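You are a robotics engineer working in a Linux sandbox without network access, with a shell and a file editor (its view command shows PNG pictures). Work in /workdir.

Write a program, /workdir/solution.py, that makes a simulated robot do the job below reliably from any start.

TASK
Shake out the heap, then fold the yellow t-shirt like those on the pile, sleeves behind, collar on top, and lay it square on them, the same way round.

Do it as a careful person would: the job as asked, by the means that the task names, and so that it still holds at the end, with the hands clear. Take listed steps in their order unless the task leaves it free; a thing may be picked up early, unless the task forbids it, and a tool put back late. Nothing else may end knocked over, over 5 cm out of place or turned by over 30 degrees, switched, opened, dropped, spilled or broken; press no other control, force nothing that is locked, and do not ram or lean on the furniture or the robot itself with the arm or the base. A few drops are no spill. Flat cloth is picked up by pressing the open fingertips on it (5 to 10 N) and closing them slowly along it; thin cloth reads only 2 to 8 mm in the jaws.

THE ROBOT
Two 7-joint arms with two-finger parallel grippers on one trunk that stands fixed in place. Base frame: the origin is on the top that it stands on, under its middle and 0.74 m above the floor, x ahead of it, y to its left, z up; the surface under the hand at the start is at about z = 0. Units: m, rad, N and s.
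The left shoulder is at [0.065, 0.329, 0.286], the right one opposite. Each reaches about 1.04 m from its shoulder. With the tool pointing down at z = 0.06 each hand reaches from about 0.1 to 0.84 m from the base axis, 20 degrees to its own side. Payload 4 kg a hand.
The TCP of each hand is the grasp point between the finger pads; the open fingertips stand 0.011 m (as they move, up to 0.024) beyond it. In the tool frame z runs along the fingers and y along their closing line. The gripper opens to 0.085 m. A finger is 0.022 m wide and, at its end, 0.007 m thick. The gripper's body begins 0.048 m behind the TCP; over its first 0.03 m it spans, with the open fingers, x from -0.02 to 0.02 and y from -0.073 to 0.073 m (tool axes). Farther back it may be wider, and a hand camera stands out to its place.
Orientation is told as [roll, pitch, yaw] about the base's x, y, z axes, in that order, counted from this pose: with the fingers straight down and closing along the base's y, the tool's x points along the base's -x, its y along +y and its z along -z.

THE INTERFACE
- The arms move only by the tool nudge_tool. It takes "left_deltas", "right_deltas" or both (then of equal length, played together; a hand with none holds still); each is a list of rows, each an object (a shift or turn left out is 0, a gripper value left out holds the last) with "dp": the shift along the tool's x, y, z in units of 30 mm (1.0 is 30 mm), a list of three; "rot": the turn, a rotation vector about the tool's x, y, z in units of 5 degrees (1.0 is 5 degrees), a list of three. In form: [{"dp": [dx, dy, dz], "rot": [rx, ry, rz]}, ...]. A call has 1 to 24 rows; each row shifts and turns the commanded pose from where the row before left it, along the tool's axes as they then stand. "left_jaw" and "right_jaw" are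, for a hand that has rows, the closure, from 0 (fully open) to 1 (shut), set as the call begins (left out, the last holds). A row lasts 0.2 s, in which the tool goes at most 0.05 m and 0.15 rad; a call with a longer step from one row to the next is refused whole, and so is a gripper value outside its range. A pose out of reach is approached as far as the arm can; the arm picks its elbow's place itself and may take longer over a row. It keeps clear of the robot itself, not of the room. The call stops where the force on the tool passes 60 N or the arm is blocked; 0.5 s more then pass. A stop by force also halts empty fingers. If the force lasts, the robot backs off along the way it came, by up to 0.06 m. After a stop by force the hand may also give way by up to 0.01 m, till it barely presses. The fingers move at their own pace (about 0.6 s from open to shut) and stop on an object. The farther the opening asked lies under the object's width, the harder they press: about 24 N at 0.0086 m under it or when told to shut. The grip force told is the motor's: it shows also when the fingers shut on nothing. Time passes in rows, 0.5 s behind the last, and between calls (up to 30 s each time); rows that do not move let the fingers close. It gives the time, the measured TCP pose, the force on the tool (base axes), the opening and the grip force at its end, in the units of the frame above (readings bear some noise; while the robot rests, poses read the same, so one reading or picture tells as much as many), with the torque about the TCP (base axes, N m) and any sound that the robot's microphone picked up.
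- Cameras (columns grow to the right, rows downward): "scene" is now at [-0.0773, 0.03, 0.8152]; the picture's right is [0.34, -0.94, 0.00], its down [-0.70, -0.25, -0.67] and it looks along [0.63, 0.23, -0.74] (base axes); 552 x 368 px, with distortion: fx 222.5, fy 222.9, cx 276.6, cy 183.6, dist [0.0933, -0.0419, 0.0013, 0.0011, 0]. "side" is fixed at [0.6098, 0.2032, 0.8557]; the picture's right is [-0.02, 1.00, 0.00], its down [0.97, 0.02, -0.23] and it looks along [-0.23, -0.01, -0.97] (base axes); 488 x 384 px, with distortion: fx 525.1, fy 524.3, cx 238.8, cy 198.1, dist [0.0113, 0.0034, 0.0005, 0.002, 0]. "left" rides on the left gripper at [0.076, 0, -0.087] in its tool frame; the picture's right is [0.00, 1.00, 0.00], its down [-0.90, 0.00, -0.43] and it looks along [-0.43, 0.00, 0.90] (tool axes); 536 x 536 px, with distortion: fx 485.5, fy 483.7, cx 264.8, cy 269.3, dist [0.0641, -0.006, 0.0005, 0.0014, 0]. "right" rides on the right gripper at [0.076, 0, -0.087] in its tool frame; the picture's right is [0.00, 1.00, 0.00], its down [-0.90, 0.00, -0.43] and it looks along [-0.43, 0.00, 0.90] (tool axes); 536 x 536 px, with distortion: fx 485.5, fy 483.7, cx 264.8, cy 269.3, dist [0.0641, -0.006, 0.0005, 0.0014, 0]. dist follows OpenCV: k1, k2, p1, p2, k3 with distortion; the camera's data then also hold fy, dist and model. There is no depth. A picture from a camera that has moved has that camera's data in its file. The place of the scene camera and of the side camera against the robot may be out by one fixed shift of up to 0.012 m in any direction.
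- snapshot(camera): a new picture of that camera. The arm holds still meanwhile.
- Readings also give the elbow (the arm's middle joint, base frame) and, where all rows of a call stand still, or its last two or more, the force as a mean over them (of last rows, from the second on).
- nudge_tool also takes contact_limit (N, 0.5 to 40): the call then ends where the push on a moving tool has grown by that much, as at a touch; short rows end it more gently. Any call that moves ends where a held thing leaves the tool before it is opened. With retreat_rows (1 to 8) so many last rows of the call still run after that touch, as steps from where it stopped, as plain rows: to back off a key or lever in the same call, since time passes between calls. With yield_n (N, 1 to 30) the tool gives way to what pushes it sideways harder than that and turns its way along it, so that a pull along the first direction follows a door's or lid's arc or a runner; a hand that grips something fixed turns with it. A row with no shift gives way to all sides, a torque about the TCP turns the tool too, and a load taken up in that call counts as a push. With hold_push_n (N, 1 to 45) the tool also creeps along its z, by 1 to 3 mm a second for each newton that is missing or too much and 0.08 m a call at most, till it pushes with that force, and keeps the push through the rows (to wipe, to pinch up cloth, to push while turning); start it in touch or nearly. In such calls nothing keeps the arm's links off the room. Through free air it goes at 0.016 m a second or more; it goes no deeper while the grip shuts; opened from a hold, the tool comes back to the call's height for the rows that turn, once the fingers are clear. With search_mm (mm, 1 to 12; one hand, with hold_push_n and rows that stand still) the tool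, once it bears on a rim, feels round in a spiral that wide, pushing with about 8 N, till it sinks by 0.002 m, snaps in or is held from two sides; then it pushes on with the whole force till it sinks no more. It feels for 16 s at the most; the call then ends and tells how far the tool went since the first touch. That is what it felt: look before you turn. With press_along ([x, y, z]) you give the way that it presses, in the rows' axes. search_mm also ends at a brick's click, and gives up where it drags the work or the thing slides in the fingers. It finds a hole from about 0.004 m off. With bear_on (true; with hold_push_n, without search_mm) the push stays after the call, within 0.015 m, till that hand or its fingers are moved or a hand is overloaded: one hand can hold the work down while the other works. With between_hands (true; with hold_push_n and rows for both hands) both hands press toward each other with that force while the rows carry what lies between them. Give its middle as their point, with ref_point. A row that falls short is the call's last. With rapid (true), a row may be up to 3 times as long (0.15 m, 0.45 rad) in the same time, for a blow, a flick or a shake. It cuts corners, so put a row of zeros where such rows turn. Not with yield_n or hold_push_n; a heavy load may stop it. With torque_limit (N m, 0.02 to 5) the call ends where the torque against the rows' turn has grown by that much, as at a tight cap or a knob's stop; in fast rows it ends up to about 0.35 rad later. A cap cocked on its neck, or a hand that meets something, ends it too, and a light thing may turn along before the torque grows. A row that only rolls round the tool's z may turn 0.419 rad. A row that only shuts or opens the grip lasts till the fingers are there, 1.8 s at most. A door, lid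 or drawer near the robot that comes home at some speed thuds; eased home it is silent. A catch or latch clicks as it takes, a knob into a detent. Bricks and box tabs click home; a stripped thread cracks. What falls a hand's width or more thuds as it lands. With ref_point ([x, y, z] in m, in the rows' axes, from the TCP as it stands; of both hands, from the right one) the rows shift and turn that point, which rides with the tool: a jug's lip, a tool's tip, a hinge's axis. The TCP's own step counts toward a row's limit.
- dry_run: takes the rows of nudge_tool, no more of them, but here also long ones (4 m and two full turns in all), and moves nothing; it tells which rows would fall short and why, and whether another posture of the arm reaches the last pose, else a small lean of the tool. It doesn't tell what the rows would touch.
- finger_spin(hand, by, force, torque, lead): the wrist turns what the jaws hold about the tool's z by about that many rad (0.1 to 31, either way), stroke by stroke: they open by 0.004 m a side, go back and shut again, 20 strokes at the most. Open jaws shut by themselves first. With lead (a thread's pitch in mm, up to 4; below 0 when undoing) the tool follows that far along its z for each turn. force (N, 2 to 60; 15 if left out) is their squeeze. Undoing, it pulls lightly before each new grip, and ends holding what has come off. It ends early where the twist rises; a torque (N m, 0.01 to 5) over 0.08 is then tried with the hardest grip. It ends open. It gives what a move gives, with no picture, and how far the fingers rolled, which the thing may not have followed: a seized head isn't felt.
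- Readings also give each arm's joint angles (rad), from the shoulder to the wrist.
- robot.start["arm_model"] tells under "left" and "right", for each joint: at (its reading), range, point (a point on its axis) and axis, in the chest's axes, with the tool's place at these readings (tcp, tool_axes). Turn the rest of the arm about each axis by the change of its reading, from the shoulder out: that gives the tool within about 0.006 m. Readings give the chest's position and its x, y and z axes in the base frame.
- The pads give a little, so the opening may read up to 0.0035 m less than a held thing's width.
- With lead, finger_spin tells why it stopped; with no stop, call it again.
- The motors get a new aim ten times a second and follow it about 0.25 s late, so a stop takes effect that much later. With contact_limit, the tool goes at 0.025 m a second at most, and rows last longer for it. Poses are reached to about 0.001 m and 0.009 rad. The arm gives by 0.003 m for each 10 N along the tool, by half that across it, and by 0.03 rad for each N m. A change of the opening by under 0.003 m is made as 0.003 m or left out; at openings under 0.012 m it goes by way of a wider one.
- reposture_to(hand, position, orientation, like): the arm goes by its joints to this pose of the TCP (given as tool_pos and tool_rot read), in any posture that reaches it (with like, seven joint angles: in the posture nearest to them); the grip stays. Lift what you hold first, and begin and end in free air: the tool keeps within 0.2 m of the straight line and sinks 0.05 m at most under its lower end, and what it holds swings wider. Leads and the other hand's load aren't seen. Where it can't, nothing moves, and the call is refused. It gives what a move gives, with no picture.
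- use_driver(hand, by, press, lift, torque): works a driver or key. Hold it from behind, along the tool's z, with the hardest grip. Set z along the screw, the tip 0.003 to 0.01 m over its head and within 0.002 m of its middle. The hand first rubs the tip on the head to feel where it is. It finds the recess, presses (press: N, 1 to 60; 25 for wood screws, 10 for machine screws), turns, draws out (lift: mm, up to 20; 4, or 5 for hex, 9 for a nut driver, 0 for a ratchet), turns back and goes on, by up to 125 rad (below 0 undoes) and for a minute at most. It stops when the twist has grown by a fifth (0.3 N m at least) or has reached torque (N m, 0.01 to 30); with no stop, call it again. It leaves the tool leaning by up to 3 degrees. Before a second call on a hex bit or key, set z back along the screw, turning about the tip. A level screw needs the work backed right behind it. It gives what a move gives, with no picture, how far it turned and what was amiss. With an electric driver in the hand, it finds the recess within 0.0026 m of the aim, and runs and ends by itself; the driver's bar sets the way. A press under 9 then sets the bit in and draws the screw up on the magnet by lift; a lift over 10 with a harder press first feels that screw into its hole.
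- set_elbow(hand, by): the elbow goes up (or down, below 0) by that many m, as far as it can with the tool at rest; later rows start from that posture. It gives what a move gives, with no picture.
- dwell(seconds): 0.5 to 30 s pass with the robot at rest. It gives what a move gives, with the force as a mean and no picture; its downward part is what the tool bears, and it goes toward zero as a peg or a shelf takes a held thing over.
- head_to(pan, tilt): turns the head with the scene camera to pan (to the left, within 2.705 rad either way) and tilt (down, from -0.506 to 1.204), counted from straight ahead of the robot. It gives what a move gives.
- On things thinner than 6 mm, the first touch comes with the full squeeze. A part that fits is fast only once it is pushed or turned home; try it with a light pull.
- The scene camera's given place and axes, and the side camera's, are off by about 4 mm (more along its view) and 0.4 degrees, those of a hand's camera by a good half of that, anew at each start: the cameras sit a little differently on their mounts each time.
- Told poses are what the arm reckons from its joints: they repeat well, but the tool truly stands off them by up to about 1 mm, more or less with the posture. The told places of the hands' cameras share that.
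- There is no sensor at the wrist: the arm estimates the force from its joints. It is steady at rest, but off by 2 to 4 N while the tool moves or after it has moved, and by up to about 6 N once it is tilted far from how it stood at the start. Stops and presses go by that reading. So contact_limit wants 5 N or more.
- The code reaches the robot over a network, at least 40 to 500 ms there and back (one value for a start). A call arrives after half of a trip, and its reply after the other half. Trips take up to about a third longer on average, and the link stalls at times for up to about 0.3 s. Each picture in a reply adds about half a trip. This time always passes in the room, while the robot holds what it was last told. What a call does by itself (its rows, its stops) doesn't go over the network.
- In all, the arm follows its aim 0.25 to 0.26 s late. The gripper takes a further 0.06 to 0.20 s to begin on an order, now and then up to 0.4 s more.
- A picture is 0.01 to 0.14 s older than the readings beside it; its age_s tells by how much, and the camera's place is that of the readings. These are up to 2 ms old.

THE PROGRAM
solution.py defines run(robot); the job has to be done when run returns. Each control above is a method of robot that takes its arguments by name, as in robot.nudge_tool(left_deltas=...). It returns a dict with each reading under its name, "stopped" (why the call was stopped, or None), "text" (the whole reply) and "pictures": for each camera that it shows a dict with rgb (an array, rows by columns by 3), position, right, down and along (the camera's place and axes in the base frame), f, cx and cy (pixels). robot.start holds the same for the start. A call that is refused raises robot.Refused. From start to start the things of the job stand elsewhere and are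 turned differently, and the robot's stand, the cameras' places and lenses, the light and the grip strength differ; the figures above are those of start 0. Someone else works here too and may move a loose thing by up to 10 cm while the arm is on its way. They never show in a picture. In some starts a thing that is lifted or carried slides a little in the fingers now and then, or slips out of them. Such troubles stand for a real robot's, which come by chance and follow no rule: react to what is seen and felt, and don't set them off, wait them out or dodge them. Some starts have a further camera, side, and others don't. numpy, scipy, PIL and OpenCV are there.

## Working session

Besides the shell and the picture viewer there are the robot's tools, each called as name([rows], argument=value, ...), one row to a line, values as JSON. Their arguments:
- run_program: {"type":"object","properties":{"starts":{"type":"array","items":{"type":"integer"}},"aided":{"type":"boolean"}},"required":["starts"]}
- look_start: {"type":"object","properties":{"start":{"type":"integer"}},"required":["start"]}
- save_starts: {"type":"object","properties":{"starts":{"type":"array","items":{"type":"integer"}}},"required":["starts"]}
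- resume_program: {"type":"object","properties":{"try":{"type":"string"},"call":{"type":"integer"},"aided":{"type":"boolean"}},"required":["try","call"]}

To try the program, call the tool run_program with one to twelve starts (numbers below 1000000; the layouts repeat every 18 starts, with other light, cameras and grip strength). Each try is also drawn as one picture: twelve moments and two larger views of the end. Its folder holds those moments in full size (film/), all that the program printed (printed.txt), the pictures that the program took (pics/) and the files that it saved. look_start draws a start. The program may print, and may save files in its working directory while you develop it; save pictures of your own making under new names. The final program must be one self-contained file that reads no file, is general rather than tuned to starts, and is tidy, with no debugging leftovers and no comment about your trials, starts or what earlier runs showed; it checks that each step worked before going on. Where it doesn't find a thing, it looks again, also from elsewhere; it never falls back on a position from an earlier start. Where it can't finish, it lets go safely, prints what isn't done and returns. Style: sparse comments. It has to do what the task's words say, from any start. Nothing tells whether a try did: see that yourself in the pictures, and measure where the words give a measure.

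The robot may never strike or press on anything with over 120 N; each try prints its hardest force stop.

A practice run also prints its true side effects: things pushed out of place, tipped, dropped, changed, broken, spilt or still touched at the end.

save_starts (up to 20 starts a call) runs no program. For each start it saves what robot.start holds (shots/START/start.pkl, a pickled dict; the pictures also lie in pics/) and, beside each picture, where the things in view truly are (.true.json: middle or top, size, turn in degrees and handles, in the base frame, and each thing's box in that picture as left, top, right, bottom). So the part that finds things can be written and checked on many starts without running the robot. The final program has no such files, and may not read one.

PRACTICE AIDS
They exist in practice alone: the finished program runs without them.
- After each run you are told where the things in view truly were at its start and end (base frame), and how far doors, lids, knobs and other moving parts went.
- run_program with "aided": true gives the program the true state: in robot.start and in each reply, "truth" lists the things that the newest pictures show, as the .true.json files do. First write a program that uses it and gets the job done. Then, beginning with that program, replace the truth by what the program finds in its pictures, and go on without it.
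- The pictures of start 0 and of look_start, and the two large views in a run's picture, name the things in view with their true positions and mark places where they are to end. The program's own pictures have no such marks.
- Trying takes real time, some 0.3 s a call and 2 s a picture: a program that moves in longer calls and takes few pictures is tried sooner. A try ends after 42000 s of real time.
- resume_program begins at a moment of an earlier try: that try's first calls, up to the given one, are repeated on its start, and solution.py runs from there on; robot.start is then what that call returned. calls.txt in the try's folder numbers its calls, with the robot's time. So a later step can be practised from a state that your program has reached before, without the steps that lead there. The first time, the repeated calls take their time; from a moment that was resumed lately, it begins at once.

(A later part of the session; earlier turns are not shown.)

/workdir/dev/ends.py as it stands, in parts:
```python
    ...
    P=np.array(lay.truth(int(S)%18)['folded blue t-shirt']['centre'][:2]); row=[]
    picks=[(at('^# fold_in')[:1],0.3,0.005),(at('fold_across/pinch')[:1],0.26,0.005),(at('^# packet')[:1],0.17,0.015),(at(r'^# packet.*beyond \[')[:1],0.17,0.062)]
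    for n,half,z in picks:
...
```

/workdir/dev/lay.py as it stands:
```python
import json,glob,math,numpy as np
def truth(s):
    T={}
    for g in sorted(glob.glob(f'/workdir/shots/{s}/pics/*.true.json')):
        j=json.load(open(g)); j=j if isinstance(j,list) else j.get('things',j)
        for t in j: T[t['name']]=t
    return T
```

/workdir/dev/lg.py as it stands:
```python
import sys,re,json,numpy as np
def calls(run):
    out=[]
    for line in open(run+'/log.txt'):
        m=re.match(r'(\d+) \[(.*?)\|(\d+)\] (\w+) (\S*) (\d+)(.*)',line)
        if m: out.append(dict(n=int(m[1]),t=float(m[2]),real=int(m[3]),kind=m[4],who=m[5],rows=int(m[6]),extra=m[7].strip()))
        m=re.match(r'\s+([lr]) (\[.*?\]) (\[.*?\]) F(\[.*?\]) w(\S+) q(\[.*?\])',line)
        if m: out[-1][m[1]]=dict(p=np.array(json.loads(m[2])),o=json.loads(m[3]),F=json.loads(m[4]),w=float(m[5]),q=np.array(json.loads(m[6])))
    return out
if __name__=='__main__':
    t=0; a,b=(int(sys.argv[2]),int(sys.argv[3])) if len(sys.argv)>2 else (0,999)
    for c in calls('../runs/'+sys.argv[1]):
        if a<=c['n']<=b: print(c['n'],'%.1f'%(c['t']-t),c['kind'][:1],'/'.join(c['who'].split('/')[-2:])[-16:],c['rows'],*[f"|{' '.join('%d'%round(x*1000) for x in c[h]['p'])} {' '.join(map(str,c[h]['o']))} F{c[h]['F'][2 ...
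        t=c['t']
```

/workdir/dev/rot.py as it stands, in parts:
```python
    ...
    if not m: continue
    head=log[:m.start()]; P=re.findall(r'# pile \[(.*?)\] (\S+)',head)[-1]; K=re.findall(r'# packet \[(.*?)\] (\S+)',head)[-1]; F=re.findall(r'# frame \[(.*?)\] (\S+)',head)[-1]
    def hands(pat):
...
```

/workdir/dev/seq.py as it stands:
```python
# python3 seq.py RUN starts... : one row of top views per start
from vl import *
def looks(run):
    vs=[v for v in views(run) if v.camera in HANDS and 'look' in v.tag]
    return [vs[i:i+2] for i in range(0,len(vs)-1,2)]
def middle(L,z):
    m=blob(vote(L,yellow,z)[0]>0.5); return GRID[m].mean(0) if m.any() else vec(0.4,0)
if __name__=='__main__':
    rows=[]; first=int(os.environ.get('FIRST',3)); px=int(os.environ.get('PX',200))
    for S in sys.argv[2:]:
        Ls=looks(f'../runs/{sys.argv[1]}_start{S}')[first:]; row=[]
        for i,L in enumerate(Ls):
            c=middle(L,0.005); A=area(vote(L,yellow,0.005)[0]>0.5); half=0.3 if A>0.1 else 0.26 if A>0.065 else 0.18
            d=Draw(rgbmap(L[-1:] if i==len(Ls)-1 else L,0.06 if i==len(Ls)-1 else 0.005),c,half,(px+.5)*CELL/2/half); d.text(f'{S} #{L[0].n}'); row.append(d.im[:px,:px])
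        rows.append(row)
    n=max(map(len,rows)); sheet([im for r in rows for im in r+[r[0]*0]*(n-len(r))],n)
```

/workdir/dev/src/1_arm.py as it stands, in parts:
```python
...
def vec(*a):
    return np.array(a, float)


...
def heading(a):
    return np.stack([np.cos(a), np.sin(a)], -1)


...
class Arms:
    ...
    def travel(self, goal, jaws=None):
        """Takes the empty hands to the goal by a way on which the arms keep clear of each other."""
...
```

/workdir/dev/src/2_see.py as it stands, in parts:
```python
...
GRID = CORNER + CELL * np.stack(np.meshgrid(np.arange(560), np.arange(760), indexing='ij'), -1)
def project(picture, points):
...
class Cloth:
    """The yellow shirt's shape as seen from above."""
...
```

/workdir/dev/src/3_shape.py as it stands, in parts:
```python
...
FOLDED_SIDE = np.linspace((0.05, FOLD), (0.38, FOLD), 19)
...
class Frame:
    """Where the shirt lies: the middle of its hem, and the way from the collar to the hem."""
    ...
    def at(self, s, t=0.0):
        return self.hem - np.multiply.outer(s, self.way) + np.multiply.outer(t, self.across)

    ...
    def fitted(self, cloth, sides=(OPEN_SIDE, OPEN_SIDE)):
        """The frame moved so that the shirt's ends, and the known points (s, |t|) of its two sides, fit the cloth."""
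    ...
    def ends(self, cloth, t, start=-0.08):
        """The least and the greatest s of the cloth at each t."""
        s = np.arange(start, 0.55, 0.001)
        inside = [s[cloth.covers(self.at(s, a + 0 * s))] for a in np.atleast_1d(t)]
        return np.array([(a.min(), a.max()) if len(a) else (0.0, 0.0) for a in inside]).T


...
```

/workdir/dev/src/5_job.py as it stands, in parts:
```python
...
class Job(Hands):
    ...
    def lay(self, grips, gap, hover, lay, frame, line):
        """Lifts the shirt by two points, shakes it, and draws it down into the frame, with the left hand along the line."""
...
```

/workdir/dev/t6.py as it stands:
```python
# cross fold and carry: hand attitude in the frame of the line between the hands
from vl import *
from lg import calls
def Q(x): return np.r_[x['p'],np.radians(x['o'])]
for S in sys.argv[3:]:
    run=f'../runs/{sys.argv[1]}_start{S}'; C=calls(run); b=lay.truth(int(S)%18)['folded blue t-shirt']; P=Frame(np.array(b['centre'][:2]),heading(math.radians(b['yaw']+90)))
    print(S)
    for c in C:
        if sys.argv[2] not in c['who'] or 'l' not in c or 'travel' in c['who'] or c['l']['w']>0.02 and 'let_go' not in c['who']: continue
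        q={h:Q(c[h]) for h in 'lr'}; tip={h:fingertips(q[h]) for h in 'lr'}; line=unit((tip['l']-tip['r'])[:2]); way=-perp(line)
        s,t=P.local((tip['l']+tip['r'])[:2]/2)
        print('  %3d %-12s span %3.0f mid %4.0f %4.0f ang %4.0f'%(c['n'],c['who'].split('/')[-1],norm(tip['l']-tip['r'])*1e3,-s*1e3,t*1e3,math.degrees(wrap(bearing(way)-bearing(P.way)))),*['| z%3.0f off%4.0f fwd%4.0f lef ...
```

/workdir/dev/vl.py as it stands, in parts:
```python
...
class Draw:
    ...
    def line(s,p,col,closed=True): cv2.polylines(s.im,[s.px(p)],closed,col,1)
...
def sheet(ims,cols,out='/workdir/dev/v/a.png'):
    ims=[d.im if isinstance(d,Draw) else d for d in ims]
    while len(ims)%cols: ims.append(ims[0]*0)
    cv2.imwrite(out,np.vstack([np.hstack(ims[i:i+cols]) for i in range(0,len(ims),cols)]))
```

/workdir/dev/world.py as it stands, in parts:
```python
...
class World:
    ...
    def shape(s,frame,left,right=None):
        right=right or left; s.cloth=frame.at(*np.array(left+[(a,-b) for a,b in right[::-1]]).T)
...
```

View /workdir/dev/v/a.png

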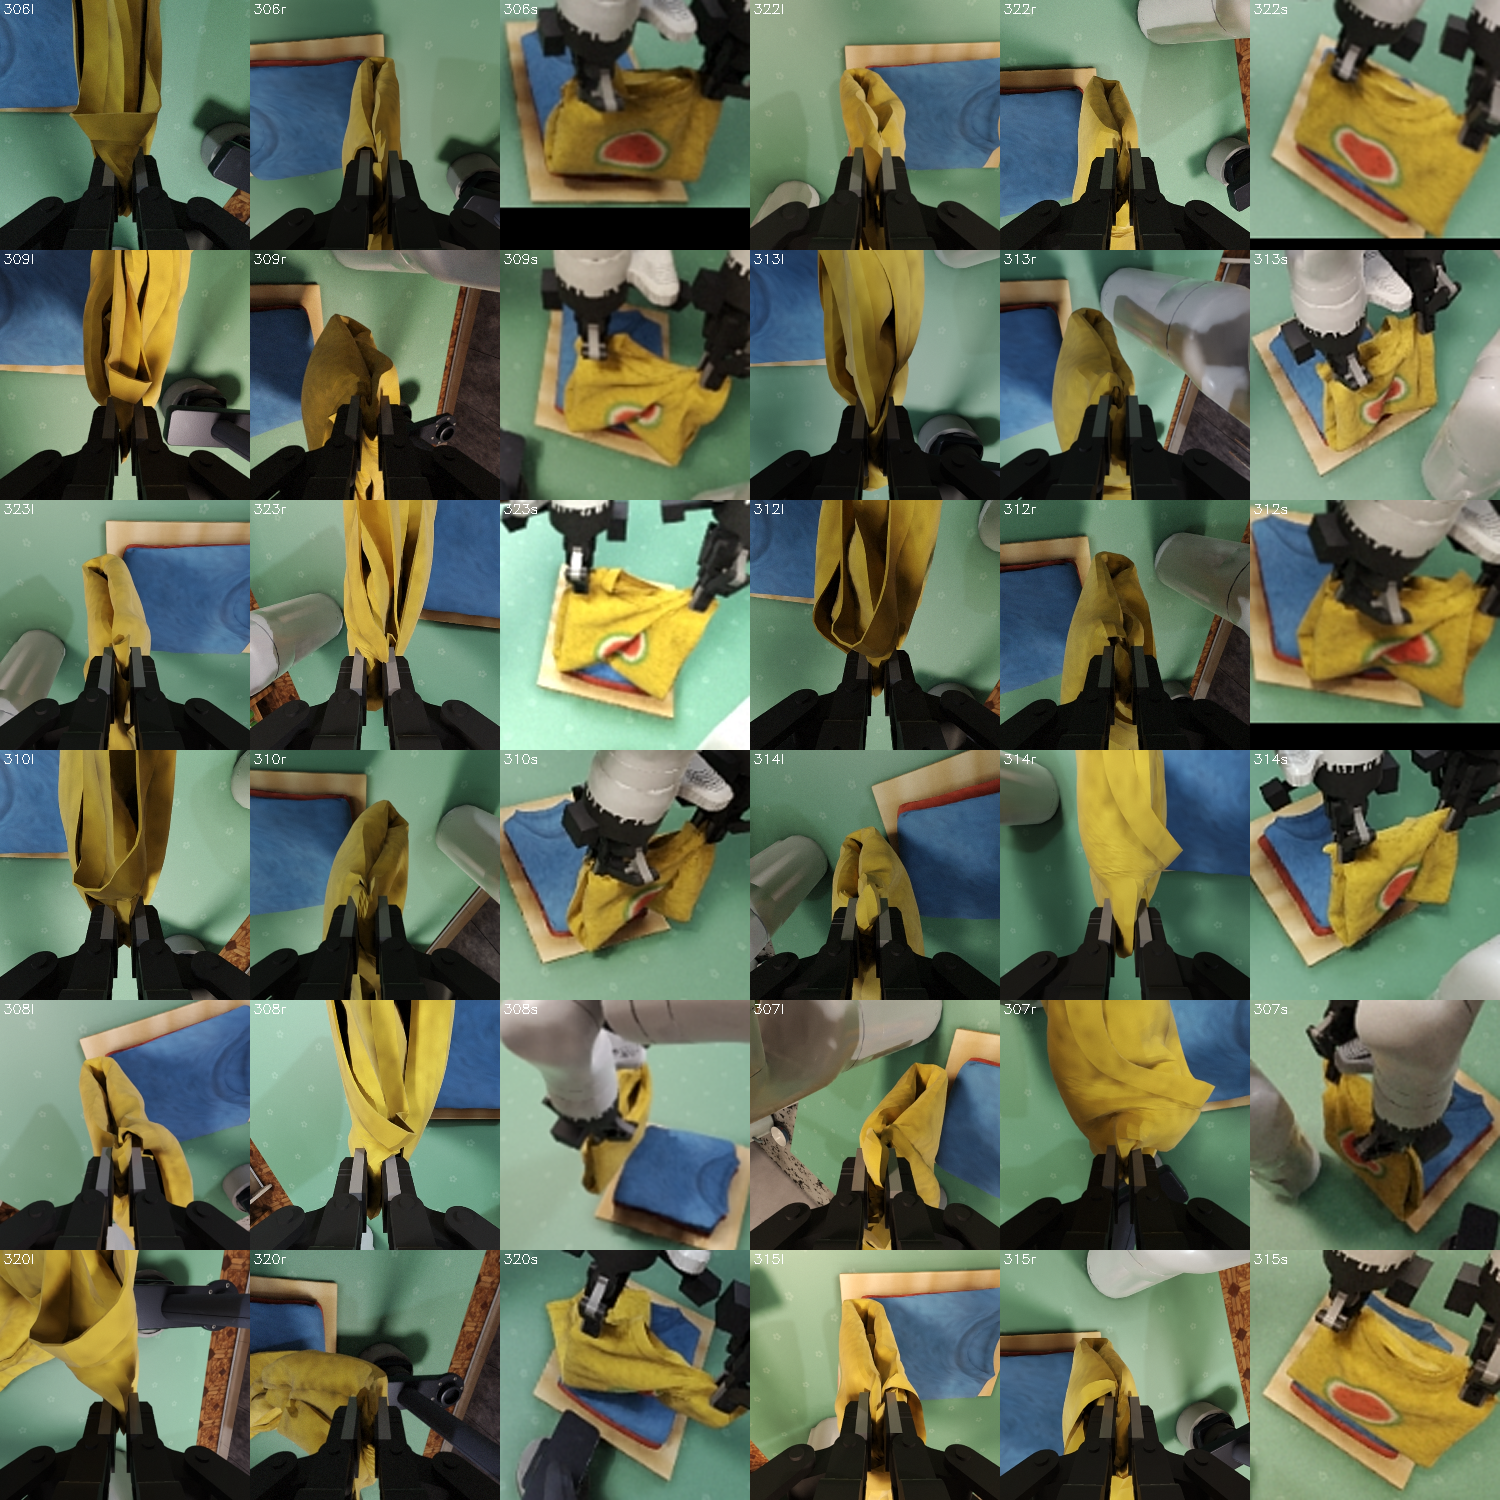

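```bash
cd /workdir/dev; ls old old/*; ls ../runs | cut -c1-3 | uniq -c; for r in 004 005 006 007 008; do for d in ../runs/${r}_start*; do echo $d $(grep -o "nudge [a-z_/<>]*" $d/log.txt 2>/dev/null | awk '{print $2}' | cut -d/ -f1-2 | uniq | grep -v "look\|see_\|survey" | uniq | tr '\n' ' ' | cut -c1-260); done; done
```

```text
old/e.py
old/fake.py
old/lib.py

old:
e.py
fake.py
lib.py
src008
src009
src011
src011b
src012
src013
src014

old/src008:
1_arm.py
2_see.py
3_shape.py
4_plan.py
5_job.py
8_log.py

old/src009:
1_arm.py
2_see.py
3_shape.py
4_plan.py
5_job.py
8_log.py
x3.py

old/src011:
1_arm.py
2_see.py
3_shape.py
4_plan.py
5_job.py
6_run.py
8_log.py
x3.py

old/src011b:
1_arm.py
2_see.py
3_shape.py
4_plan.py
5_job.py
6_run.py
8_log.py

old/src012:
1_arm.py
2_see.py
3_shape.py
4_plan.py
5_job.py
6_run.py
8_log.py

old/src013:
1_arm.py
2_see.py
3_shape.py
4_plan.py
5_job.py
6_run.py
8_log.py

old/src014:
1_arm.py
2_see.py
3_shape.py
4_plan.py
5_job.py
6_run.py
8_log.py
      1 002
      1 003
      3 004
      3 005
     12 006
     12 007
     12 008
     12 009
      3 010
     12 011
     12 012
     12 013
     12 014
../runs/004_start10
../runs/004_start15
../runs/004_start6
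../runs/005_start15
../runs/005_start33
../runs/005_start51
../runs/006_start105
../runs/006_start123
../runs/006_start141
../runs/006_start15
../runs/006_start159
../runs/006_start177
../runs/006_start195
../runs/006_start213
../runs/006_start33
../runs/006_start51
../runs/006_start69
../runs/006_start87
../runs/007_start18
../runs/007_start19
../runs/007_start20
../runs/007_start21
../runs/007_start22
../runs/007_start23
../runs/007_start25
../runs/007_start27
../runs/007_start29
../runs/007_start30
../runs/007_start32
../runs/007_start35
../runs/008_start100 spread/shake_out spread/lay_from_hem retry/<lambda> retry/t
../runs/008_start101 spread/shake_out spread/lay_from_hem retry/<lambda> retry/t
../runs/008_start119 spread/shake_out spread/lay_from_hem retry/<lambda> retry/cross t
../runs/008_start28 spread/shake_out spread/lay_from_hem retry/<lambda> retry/t
../runs/008_start43 spread/shake_out spread/lay_from_hem retry/<lambda> retry/t
../runs/008_start46 spread/shake_out spread/lay_from_hem retry/<lambda> retry/cross t
../runs/008_start47 spread/shake_out spread/lay_from_hem retry/<lambda> retry/t
../runs/008_start61 spread/shake_out spread/lay_from_hem retry/<lambda> retry/cross t
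../runs/008_start64 spread/shake_out spread/lay_from_hem retry/<lambda> retry/cross t
../runs/008_start65 spread/shake_out spread/lay_from_hem retry/<lambda> retry/cross t
../runs/008_start82 spread/shake_out spread/lay_from_hem retry/<lambda> retry/cross t
../runs/008_start83 spread/shake_out spread/lay_from_hem retry/<lambda> retry/cross t
```

```bash
cd /workdir/dev; cat x1.py x2.py | head -150; grep -n "def " old/src008/5_job.py; grep -h "^#" ../runs/008_start100/log.txt ../runs/008_start119/log.txt | cut -c1-150
```

```text
def run(robot):
    T={t['name']:t for t in robot.start['truth']}
    robot=Logged(robot); g=Arms(robot)
    def look(targets,height=0.58):
        q,c=choose({h:look_options(h,targets[h],height) for h in HANDS},0.06); robot.note(c)
        g.travel(q,{h:FULL for h in HANDS}); g.raise_elbows()
        for h in HANDS: robot.snapshot(camera=h)
    look({'left':vec(0.35,0.42),'right':vec(0.35,-0.15)})
    robot.snapshot(camera='scene')
    look({h:vec(*T['folded blue t-shirt']['centre'][:2]) for h in HANDS},0.5)
    look({h:vec(*T['yellow t-shirt']['centre'][:2]) for h in HANDS})


class Dev(Job):
    def note(s,*a): s.robot.note(*a)
    def refit(s,folded):
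        s.see_cloth(s.frame.at(LENGTH/2)); old=s.frame; s.frame=s.frame.fitted(s.cloth,folded,FOLD); f=s.frame
        S=np.arange(0.02,0.41,0.04)
        s.note('frame',f.hem.round(3),round(math.degrees(bearing(f.way)),1),'moved',np.round(old.local(f.at(0.2)),3),'\n#  sides',*[(f.side(s.cloth,k,S)*1000).round().astype(int) for k in (1,-1)],'\n#  ends',*(f.ends(s.cloth,np.linspace(-.08,.08,5))*1000).round().astype(int))
    def retry(s,f,folded):
        for i in range(3):
            try: return f()
            except Missed as e:
                s.note('missed',e); s.refit(folded)
        raise Trouble('missed thrice')
    def shoulders(s,gap,later=None):
        f=s.frame; t=vec(0.068,-0.068); top=f.ends(s.cloth,t)[1]
        s.pinch({h:(f.at(a,b),f.way) for h,a,b in zip(HANDS,top,t)},gap,later,thick=0.004)
        return f.local(s.held()[0])[0]
    def later(s,way):
        P=s.pile; turn=swing(perp(way),perp(P.way))
        return {h:[(P.middle+P.way*d+SIDE[h]*perp(P.way)*0.068,turn) for d in (-0.1,0.1)] for h in HANDS}
    def cross(s):
        f=s.frame; grip=s.shoulders(0.035); end=-0.015+(LENGTH-grip)
        s.fold_over({h:f.at(end,f.local(fingertips(s.arms.aim[h])[:2])[1]) for h in HANDS},f.way,0.016,0.6)
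    def t1(s):
        f=s.frame; P=s.pile; grip=s.shoulders(0.042,s.later(f.way)); u=P.way; line=perp(u); mid,span=s.held(); top=P.top; hang=grip+0.005
        far=P.middle+u*0.098; near=P.middle-u*0.108; end=P.middle+u*(0.111-(LENGTH-grip)); O=(0,0)
        up=[(f.at(grip*(1-0.75*k*k)),s.line,span,grip*k,O) for k in (0.25,0.5,0.75)]
        s.arms.move(s.route(up+s.turning(f.at(0.03),far+u*0.015,line,span,hang+top+0.025)),0.04,holding=True); s.check_held()
        s.view('scene')
        rest=hang-0.21
        s.arms.move(s.route([(far+u*0.012,line,span,top+hang+0.005,O),(far-u*0.03,line,span,top+hang-0.022,O),(near+u*0.0,line,span,top+rest+0.012,O)]),0.03,holding=True)
        s.view('scene')
        s.arms.move(s.route([(near+u*0.06,line,span,top+rest-0.025,O),(end-u*0.035,line,span,top+0.06,-0.35*u),(end,line,span,top+0.016,-0.6*u)]),0.03,holding=True)
        s.view('scene'); s.let_go(u)
    def t2(s,how):
        f=s.frame; P=s.pile; u=P.way; line=perp(u); top=P.top; O=(0,0)
        lo,hi=f.ends(s.cloth,np.linspace(-0.07,0.07,15)); tip,fold=lo.min(),np.median(hi)
        t=vec(0.066,-0.066); e=f.ends(s.cloth,t)[0]; s.note('packet',tip,fold,e)
        if how=='a': s.pinch({h:(f.at(a,b),-f.way) for h,a,b in zip(HANDS,e,t)},0.048,s.later(f.way),thick=0.007,scoop=0.17)
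        if how=='b': s.pinch({h:(f.at(a+0.014,b),-f.way) for h,a,b in zip(HANDS,e,t)},0.04,s.later(f.way),thick=0.008,scoop=0)
        if how=='c':
            a=e.mean()+0.028; s.pinch({h:(f.at(a,SIDE[h]*f.side(s.cloth,SIDE[h],a)[0]),-SIDE[h]*f.across) for h in HANDS},0.035,s.later(f.way),thick=0.007,scoop=0.25)
        mid,span=s.held(); grip=f.local(mid)[0]; hang=fold-grip; L=fold-tip
        near=P.middle-u*L/2; end=near+u*hang; lean=0.1 if how=='c' else 0.6
        up=[(f.at(fold-hang*math.cos(a)*0.92),s.line,span,hang*math.sin(a)*0.92,O) for a in (0.35,0.7,1.1)]
        s.arms.move(s.route(up+s.turning(f.at(fold),near,line,span,hang+top+0.035)),0.035,holding=True); s.check_held()
        s.view('scene')
        arc=[(near+u*hang*math.cos(a)*k,line,span,top+0.008+hang*math.sin(a)*k,-u*lean*math.cos(a)) for a,k in ((1.45,1.0),(1.1,0.94),(0.7,0.93),(0.3,0.96))]
        s.arms.move(s.route(arc+[(end,line,span,top+0.012,-u*lean)]),0.03,holding=True)
        s.view('scene'); s.let_go(0*u if how=='c' else u,0.04)
def run(robot):
    robot=Logged(robot); g=Dev(robot); v=VARIANT[START]
    try:
        g.survey(); g.see_pile(); P=g.pile; g.note('pile',P.middle,P.way,P.top,P.length,P.width)
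        g.spread(); g.note('flat'); folded=()
        for side in (1,-1):
            if v[0]=='2': g.retry(lambda:g.fold_side(side,g.side_edges(side)),folded)
            else:
                for i in ((1,0) if v[0]=='s' else (0,1)):
                    g.retry(lambda:g.fold_side(side,g.side_edges(side)[i:i+1]),folded)
                    if i==(1 if v[0]=='s' else 0): g.see_cloth()
            folded+=(side,); g.refit(folded)
        if v[1]=='1': g.retry(g.t1,folded)
        else:
            g.retry(g.cross,folded); g.see_cloth(g.frame.at(0.1),0.006); g.t2(v[1])
        g.look(g.pile.middle,height=0.45)
    except Trouble as e:
        g.note('TROUBLE',e); g.view('scene')
VARIANT={28:"21",46:"2a",64:"2b",82:"2c",47:"21",65:"2a",83:"2c",43:"21",61:"sa",101:"h1",100:"s1",119:"ha"}
4:    def __init__(self, robot):
9:    def view(self, camera):
13:    def look(self, left, right=None, height=0.58):
20:    def survey(self):
27:    def see_pile(self):
30:    def see_cloth(self, near=None, z=0.003):
44:    def check_unmoved(self, edges):
55:    def pinch(self, grips, gap=0.03, later=None, hover=0.08, thick=0.002, scoop=0.08, slack=0.3):
76:    def poses(self, points, lean=(0.0, 0.0), turn=0.0, before=None):
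81:    def route(self, stops):
90:    def held(self):
94:    def turning(self, start, end, line, span, z):
100:    def check_held(self):
104:    def let_go(self, away, gap=0.03):
114:    def lay(self, grips, span, hang, end, way, line, gap, hover=0.08):
134:    def shake_out(self):
145:    def lay_from_hem(self, hem):
157:    def spread(self):
174:    def fold_over(self, ends, way, z=0.012, lean=0.5, rise=0.42):
188:    def side_edges(self, side):
195:    def fold_side(self, side, edges):
# pile [ 0.33562789 -0.23758241] [0.95079638 0.30981647] 0.05325586353944562 0.21864047321976984 0.18336523133178378
# flat
# frame [ 0.624 -0.014] -21.8 moved [ 0.2   -0.001] 
#  sides [111 104 105 104  99  98  95  94  91  88] [159 160 161 162 161 162 193 192 195 181] 
#  ends [ 0 -1 -3 -4 -3] [423 433 425 432 420]
# frame [ 0.617 -0.021] -23.4 moved [ 0.204 -0.003] 
#  sides [116 109 111 107 103 100  96  94  90  86] [128 128 121 112 103  95  93  95  95  94] 
#  ends [10  3  1 -4 -4] [418 427 422 433 416]
# pile [ 0.32918064 -0.25495405] [0.99848788 0.05497228] 0.05368085106382978 0.21679080170936343 0.18381374083627153
# flat
# frame [ 0.617 -0.035] -21.6 moved [0.196 0.   ] 
#  sides [ 94  97 104 101 100  97  92  89  84  81] [158 159 160 163 162 162 197 203 197 183] 
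#  ends [-1  0 -1  1  6] [420 431 421 426 400]
# frame [ 0.623 -0.031] -19.2 moved [ 0.196 -0.002] 
#  sides [ 94  97 104 103 103 102  97  93  90  85] [ 94  95 103 104 102 103  99  94  89  84] 
#  ends [0 1 0 1 7] [406 434 423 426 412]
# packet -0.01999999999999995 0.20100000000000023 [-0.002 -0.008]
```

```bash
cd /workdir/dev; cat > t9.py <<'EOF'
# packet on the table in the strip's frame: ends at several t, with a picture
from seq import *
ims=[]
for S in sys.argv[2:]:
    run=f'../runs/{sys.argv[1]}_start{S}'; Ls=looks(run); log=open(run+'/log.txt').read()
    i=log.index('# packet'); n=int(re.findall(r'^(\d+) snap',log[:i],re.M)[-1]); L=[L for L in Ls if L[0].n<=n][-1]
    F=re.findall(r'# frame \[(.*?)\] (\S+)',log[:i])[-1]; f=Frame(vec(*map(float,F[0].split())),heading(math.radians(float(F[1]))))
    j=log.index('fold_across/pinch'); m=int(re.findall(r'^(\d+) snap',log[:j],re.M)[-1]); K=[L for L in Ls if L[0].n<=m][-1]
    every=np.ones(GRID.shape[:2],bool); strip=Cloth(K,every); f=f.fitted(strip,(FOLDED_SIDE,FOLDED_SIDE)); C=Cloth(L,every,0.015); t=vec(.07,0,-.07)
    lo,hi=f.ends(C,t); l0,h0=f.ends(strip,t); gap=re.search(r'carry_packet/pinch/pinch/travel.*\n.* w(\S+)',log)[1]
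    print(S,'strip hem',(l0*1e3).round(),'top',(h0*1e3).round(),'| packet end',(lo*1e3).round(),'fold',(hi*1e3).round(),'gap',gap)
    for V,s0,z in ((K,0.0,0.004),(L[:1],0.0,0.012),(L[1:],0,0.012)):
        a,b=np.meshgrid(np.linspace(0.125,-0.125,250),np.linspace(-0.05,0.1,150)); P=f.at(b+s0,a); v=V[-1]
        px=project(v.picture,np.dstack([P,0*a+z]))[0].astype(np.float32); im=cv2.remap(np.ascontiguousarray(v.picture['rgb'][...,::-1]),px,None,cv2.INTER_CUBIC)
        cv2.line(im,(0,50),(15,50),(0,0,255),1); cv2.line(im,(235,50),(250,50),(0,0,255),1); cv2.putText(im,S,(3,13),0,0.45,(255,255,255),1); ims.append(im)
sheet(ims,6)
EOF
python3 t9.py 014 306 322 315 308 309 313 323 312 310 314 307 320
```

```text
306 strip hem [-4.  0.  1.] top [421. 425. 427.] | packet end [ -8. -12. -17.] fold [189. 196. 196.] gap 0.0559
322 strip hem [2. 1. 1.] top [420. 421. 425.] | packet end [  4. -11.  -7.] fold [198. 197. 190.] gap 0.0487
315 strip hem [-3. -2.  2.] top [422. 423. 424.] | packet end [-14. -18. -17.] fold [191. 194. 191.] gap 0.0572
308 strip hem [-7. -3. -3.] top [426. 426. 428.] | packet end [-12. -12. -10.] fold [194. 200. 201.] gap 0.05
309 strip hem [ 5. 16. -2.] top [414. 419. 422.] | packet end [  0.  -3. -12.] fold [198. 199. 191.] gap 0.0484
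313 strip hem [ 0. 13. -1.] top [420. 421. 423.] | packet end [-23. -34. -23.] fold [185. 184. 178.] gap 0.0704
323 strip hem [-5. -2.  1.] top [425. 423. 428.] | packet end [ -5. -17. -23.] fold [191. 192. 189.] gap 0.062
312 strip hem [ 1. -1. -3.] top [422. 424. 426.] | packet end [-24. -26. -26.] fold [190. 190. 182.] gap 0.0627
310 strip hem [-2. -1.  3.] top [422. 421. 423.] | packet end [-16. -15. -25.] fold [190. 193. 183.] gap 0.0634
314 strip hem [-3. 15.  9.] top [418. 418. 420.] | packet end [-14. -27. -30.] fold [188. 185. 178.] gap 0.0644
307 strip hem [-3. -2. -2.] top [423. 424. 432.] | packet end [-27. -26. -20.] fold [189. 190. 183.] gap 0.0667
320 strip hem [ 0. -1.  0.] top [423. 426. 427.] | packet end [-32. -42. -46.] fold [179. 184. 179.] gap 0.07
```

View /workdir/dev/v/a.png

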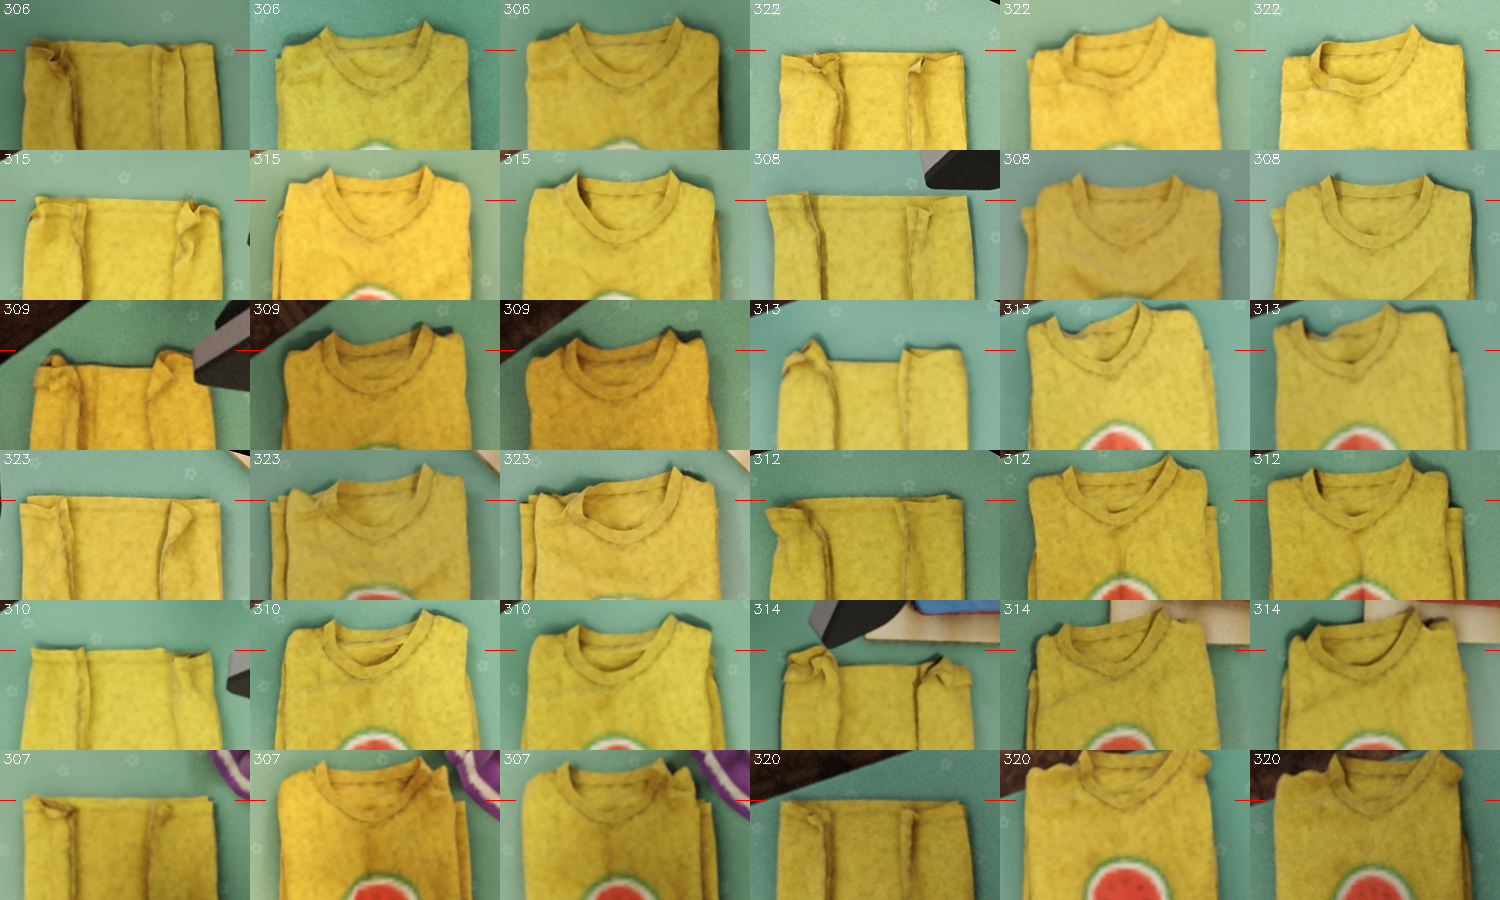

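```bash
cd /workdir/dev; python3 t6.py 014 fold_across 322 309 308 306 323 315 310 314 313 307 312 320 | cut -c1-140
```

```text
322
   85 pinch        span 135 mid -199  291 ang   -1 | z  5 off -18 fwd  -0 left -11 w 4.1 | z  4 off   0 fwd   6 left   0 w 6.7 
   86 fold_over    span 143 mid  161  282 ang   -0 | z 18 off  15 fwd  -3 left -10 w 3.6 | z 15 off  -1 fwd  -5 left   0 w 6.0 
   87 let_go       span 144 mid  212  280 ang   -0 | z 84 off  16 fwd  -1 left -16 w29.5 | z 78 off  -1 fwd  -5 left   0 w29.5 
309
   92 pinch        span 137 mid   17  406 ang  -43 | z  5 off  -6 fwd   6 left -11 w 4.8 | z  4 off   6 fwd   7 left   1 w 6.0 
   93 fold_over    span 148 mid  295  192 ang  -30 | z 22 off   4 fwd  -5 left -10 w 4.1 | z 17 off  -7 fwd  -5 left   1 w 4.8 
   94 let_go       span 148 mid  334  162 ang  -30 | z 86 off   4 fwd  -5 left -10 w30.0 | z 79 off  -7 fwd  -6 left   0 w30.0 
308
  115 pinch        span 147 mid -366   31 ang   54 | z  4 off   2 fwd   6 left   1 w 4.9 | z  4 off   2 fwd   6 left   6 w 7.3 
  116 fold_over    span 156 mid -163  336 ang   61 | z 18 off  -4 fwd  10 left  -2 w 4.9 | z 15 off  -5 fwd  -5 left   6 w 6.5 
  117 let_go       span 158 mid -135  377 ang   61 | z 84 off  -5 fwd  19 left  -1 w29.7 | z 78 off  -5 fwd  -5 left   6 w30.5 
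306
   88 pinch        span 147 mid   86  334 ang  -48 | z  5 off -13 fwd   4 left -11 w 5.3 | z  4 off   4 fwd   6 left   0 w 6.0 
   89 fold_over    span 157 mid  345   88 ang  -40 | z 19 off  14 fwd  -3 left -10 w 4.8 | z 18 off  -4 fwd   1 left   1 w 5.6 
   90 let_go       span 157 mid  380   54 ang  -40 | z 84 off  14 fwd  -3 left -10 w29.5 | z 80 off  -4 fwd   6 left  10 w29.5 
323
   94 pinch        span 143 mid -309  492 ang  -49 | z  5 off -14 fwd   5 left -11 w 6.8 | z  5 off  -2 fwd   6 left -10 w 7.3 
   95 fold_over    span 153 mid  -56  232 ang  -41 | z 21 off  12 fwd  -6 left -16 w 4.0 | z 17 off   1 fwd  -5 left -10 w 6.8 
   96 let_go       span 152 mid  -21  197 ang  -41 | z 88 off  13 fwd  -6 left -16 w29.9 | z 82 off   1 fwd  -6 left  -9 w29.9 
315
   95 pinch        span 142 mid -133  304 ang  -11 | z  6 off -18 fwd  -1 left -15 w 3.2 | z  4 off   0 fwd   7 left   0 w 7.3 
   96 fold_over    span 150 mid  225  233 ang  -11 | z 20 off  17 fwd  -1 left -14 w 2.7 | z 19 off   0 fwd  -6 left   0 w 5.9 
   97 let_go       span 150 mid  274  223 ang  -11 | z 84 off  17 fwd  -1 left -14 w30.0 | z 80 off   0 fwd  -6 left   0 w30.0 
310
   86 pinch        span 145 mid  164  390 ang  -59 | z  4 off  -5 fwd   6 left  -6 w 7.0 | z  4 off   1 fwd   6 left   5 w 7.0 
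   87 fold_over    span 154 mid  353   87 ang  -55 | z 19 off   3 fwd  -5 left  -5 w 6.1 | z 16 off  -3 fwd  -5 left   5 w 6.4 
   88 let_go       span 154 mid  379   45 ang  -56 | z 81 off   4 fwd   1 left  -2 w30.1 | z 78 off  -2 fwd  -5 left   5 w29.4 
314
   87 pinch        span 129 mid  114  499 ang  -89 | z  4 off   0 fwd   7 left  -5 w 6.4 | z  5 off  18 fwd  -1 left  11 w 6.7 
   88 fold_over    span 137 mid  121  136 ang  -88 | z 18 off  -1 fwd  -6 left  -5 w 3.5 | z 17 off -18 fwd  -2 left  10 w 5.5 
   89 let_go       span 138 mid  122   87 ang  -88 | z 82 off  -1 fwd  -6 left  -5 w30.4 | z 81 off -18 fwd  -2 left  10 w29.6 
313
   90 pinch        span 143 mid   38  330 ang  -32 | z  4 off  19 fwd   2 left   6 w 6.5 | z  5 off   2 fwd   7 left  16 w 4.4 
   91 fold_over    span 152 mid  344  150 ang  -29 | z 17 off -19 fwd  -4 left   5 w 4.4 | z 21 off  -1 fwd  -6 left  16 w 4.4 
   92 let_go       span 154 mid  387  126 ang  -29 | z 80 off -19 fwd  -4 left   5 w30.4 | z 88 off  -2 fwd  -6 left  16 w30.4 
307
   85 pinch        span 137 mid -132  350 ang   13 | z  5 off   3 fwd   7 left   1 w 5.6 | z  6 off  20 fwd  -2 left  17 w 5.9 
   86 fold_over    span 149 mid  222  452 ang   22 | z 18 off  -5 fwd  -5 left   1 w 5.6 | z 21 off -23 fwd  14 left  29 w 5.3 
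   87 let_go       span 150 mid  269  466 ang   22 | z 81 off  -5 fwd  -5 left   1 w30.4 | z 88 off -22 fwd  20 left  36 w30.4 
312
   86 pinch        span 136 mid   28  324 ang  -32 | z  5 off   8 fwd   5 left   6 w 7.7 | z  6 off   3 fwd   6 left  16 w 6.1 
   87 fold_over    span 144 mid  340  147 ang  -27 | z 20 off  -8 fwd  -5 left   5 w 6.4 | z 20 off  -2 fwd  -5 left  15 w 4.5 
   88 let_go       span 144 mid  383  123 ang  -27 | z 82 off  -9 fwd   1 left   8 w30.4 | z 87 off  -2 fwd  -5 left  15 w30.4 
320
   87 pinch        span 150 mid   29  336 ang  -25 | z  5 off -14 fwd   2 left -16 w 4.8 | z  4 off   3 fwd   3 left   0 w 6.0 
   88 fold_over    span 158 mid  362  200 ang  -19 | z 18 off  14 fwd  -2 left -15 w 4.4 | z 19 off  -3 fwd  -5 left   1 w 4.4 
   89 let_go       span 159 mid  408  182 ang  -19 | z 84 off  14 fwd  -2 left -15 w30.4 | z 82 off  -3 fwd  -7 left   7 w30.4 
```

```bash
cd /workdir/dev; cat tr.py; python3 tr.py 013 012; for s in 270 273 282 283 284 288 300 302; do echo $s $(grep "^# packet" ../runs/013_start$s/log.txt | head -2 | grep -o "size \S* \S*"); done; python3 -c "
import lay,json; T=lay.truth(0)
for k in ('folded blue t-shirt','folded red t-shirt','yellow t-shirt'): print(json.dumps(T[k]))"
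```

```text
# true corners of the laid shirt against the true pile rectangle (mm beyond: along, across), from aided logs
from vl import *
for R in sys.argv[1:]:
  for run in sorted(glob.glob(f'../runs/{R}_start*')):
    S=int(run.split('start')[1]); T=None; got=None
    for l in open(run+'/log.txt'):
        if l.startswith('   truth'): T=l
        if re.match(r'# packet.*beyond \[',l): got=l; break
    if not got: continue
    J=[json.loads(x) for x in re.findall(r'\[\[.*?\]\]|\[.*?\]',T)]; b=lay.truth(S%18)['folded blue t-shirt']; c=vec(*b['centre'][:2]); u=heading(math.radians(b['yaw']+90))
    M=np.array([u,perp(u)]).T; C=(np.array(J[3])[:,:2]-c)@M; C=C[np.argsort(np.arctan2(C[:,1],C[:,0]))]; n=(vec(*J[2][:2])-c)@M; m=(vec(*J[0][:2])-c)@M
    B=(np.abs(C)-[0.1145,0.0945])*1e3
    print(S,'L%-2d'%(S%18),'foldR %3.0f/%3.0f colR %3.0f/%3.0f colL %3.0f/%3.0f foldL %3.0f/%3.0f'%tuple(B.ravel()),'neck %3.0f/%3.0f mid %3.0f/%3.0f'%(*n*1e3,*m*1e3),'top',re.search(r'\] (\S+) (\S+) C',T)[2],'|',got.split('beyond')[1].strip().replace(' ',''))
270 L0  foldR  -3/  1 colR -19/ -6 colL -17/  0 foldL -12/ -3 neck 101/  5 mid  -9/ -2 top 0.085 | [[4,10],[10,9],[3,16],[9,3]]
273 L3  foldR -15/  8 colR -10/-10 colL -21/ -4 foldL   1/ -9 neck  88/  2 mid  -7/ -1 top 0.084 | [[-8,9],[8,-3],[-9,16],[7,-10]]
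274 L4  foldR -26/ 19 colR   2/-19 colL -12/-11 foldL -16/-27 neck 104/-15 mid  -8/-19 top 0.097 | [[0,6],[25,-6],[-11,26],[14,-26]]
278 L8  foldR  -5/ -9 colR -23/ -4 colL -29/-25 foldL -24/-25 neck  90/-16 mid -20/-17 top 0.103 | [[2,-20],[1,7],[13,5],[12,-19]]
282 L12 foldR -24/ 12 colR  -0/-21 colL -26/  1 foldL  -0/-27 neck 101/ 10 mid  -2/ -8 top 0.085 | [[-5,11],[23,-7],[-18,25],[9,-21]]
283 L13 foldR  -9/  4 colR -11/-22 colL -26/ -3 foldL   0/-20 neck  98/ 19 mid -12/  0 top 0.085 | [[-1,8],[8,-3],[0,7],[8,-2]]
284 L14 foldR  -1/ -4 colR -26/ -1 colL -44/ 16 foldL  -4/ 12 neck 100/ -5 mid -13/  4 top 0.085 | [[7,15],[6,13],[10,12],[9,16]]
286 L16 foldR  -3/-13 colR  -8/-20 colL -18/-15 foldL   5/ -1 neck 110/ -6 mid -19/  4 top 0.094 | [[7,29],[14,-11],[9,-2],[16,20]]
287 L17 foldR   6/ 27 colR -40/-27 colL -78/  9 foldL  40/-44 neck  61/  9 mid -44/ -9 top 0.088 | [[-12,5],[13,-1],[0,30],[25,-26]]
288 L0  foldR -23/ 10 colR -12/-11 colL -35/  4 foldL -18/  7 neck  84/ 11 mid  -4/  0 top 0.086 | [[-8,18],[1,6],[-17,14],[-8,9]]
300 L12 foldR -13/-11 colR -18/ -4 colL -11/-22 foldL  -6/ -9 neck  92/-11 mid  -4/ -1 top 0.09 | [[3,1],[3,2],[-3,2],[-3,1]]
302 L14 foldR -25/ -8 colR   1/-23 colL  -9/-13 foldL -46/ 10 neck  98/-21 mid   9/  1 top 0.093 | [[12,-4],[1,14],[-13,2],[-25,8]]
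252 L0  foldR  -7/  6 colR -34/ 12 colL -29/  3 foldL  -2/  3 neck  71/ 14 mid -15/  5 top 0.087 | [[-20,27],[-15,14],[1,19],[7,21]]
253 L1  foldR -19/  8 colR -34/  3 colL -20/-13 foldL -21/ -7 neck  96/ -8 mid   1/ -9 top 0.088 | [[6,-1],[-11,18],[-1,0],[-18,17]]
254 L2  foldR  -1/-15 colR -56/-12 colL -20/ -5 foldL -23/ 20 neck  68/ 29 mid -12/ 12 top 0.089 | [[-6,13],[-16,5],[11,-5],[1,23]]
255 L3  foldR  -7/  2 colR -25/ -0 colL -31/-18 foldL  -6/ -6 neck  87/-21 mid -10/ -1 top 0.089 | [[-6,8],[-3,4],[2,7],[5,5]]
258 L6  foldR -13/  0 colR -30/-28 colL -20/-18 foldL  -6/-11 neck  70/  0 mid -11/ -0 top 0.088 | [[-14,1],[-12,2],[0,4],[2,-1]]
259 L7  foldR -15/ 11 colR -16/ -5 colL -36/ -6 foldL  -3/-15 neck 101/ -1 mid  -9/ -5 top 0.085 | [[-6,14],[8,6],[-6,20],[7,-1]]
260 L8  foldR -17/  8 colR -19/-32 colL -49/  1 foldL   3/-21 neck  78/  6 mid -10/ -3 top 0.092 | [[-18,7],[-1,-3],[-5,15],[12,-11]]
261 L9  foldR -28/ 20 colR  -6/-13 colL -24/-18 foldL -14/-22 neck 102/ -1 mid   2/-15 top 0.088 | [[-6,2],[-6,9],[-8,9],[-8,2]]
262 L10 foldR  -9/ -3 colR -15/-22 colL -26/-15 foldL -12/  6 neck  97/-13 mid  -7/  0 top 0.088 | [[5,-1],[-1,7],[4,0],[-2,6]]
263 L11 foldR  -8/-26 colR -15/-16 colL -18/-19 foldL -20/ 14 neck 101/ -7 mid  -5/  7 top 0.09 | [[14,-6],[-1,13],[3,-5],[-12,12]]
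266 L14 foldR -27/  8 colR -35/ -6 colL -40/ -4 foldL  -8/ -1 neck  96/ 19 mid  -8/ -2 top 0.088 | [[-2,14],[6,11],[-1,19],[6,6]]
270 size 0.229 0.189 size 0.233 0.203
273 size 0.226 0.188 size 0.222 0.190
282 size 0.232 0.187 size 0.223 0.190
283 size 0.227 0.186 size 0.225 0.190
284 size 0.233 0.216 size 0.236 0.210
288 size 0.221 0.216 size 0.205 0.211
300 size 0.227 0.184 size 0.215 0.185
302 size 0.208 0.196 size 0.202 0.192
{"name": "folded blue t-shirt", "centre": [0.349, -0.026, 0.041], "size": [0.189, 0.229, 0.021], "yaw": -63.0, "tilt": 0, "foot_top_z": [0.031, 0.052], "box": [37, 79, 178, 225]}
{"name": "folded red t-shirt", "centre": [0.352, -0.033, 0.02], "size": [0.189, 0.229, 0.021], "yaw": -65.0, "tilt": 0, "foot_top_z": [0.008, 0.032], "box": [68, 181, 175, 227]}
{"name": "yellow t-shirt", "centre": [0.596, 0.236, 0.032], "corners": [[0.7, 0.207, 0.002], [0.511, 0.325, 0.003], [0.488, 0.272, 0.004], [0.66, 0.127, 0.008]], "top_z": 0.111, "own_corners": [[0.518, 0.221, 0.001], [0.588, 0.239, 0.001], [0.659, 0.146, 0.001], [0.53, 0.305, 0.001]], "lies_open": 0.21, "neck": [0.682, 0.226, 0.005], "box": [193, 244, 324, 384]}
```

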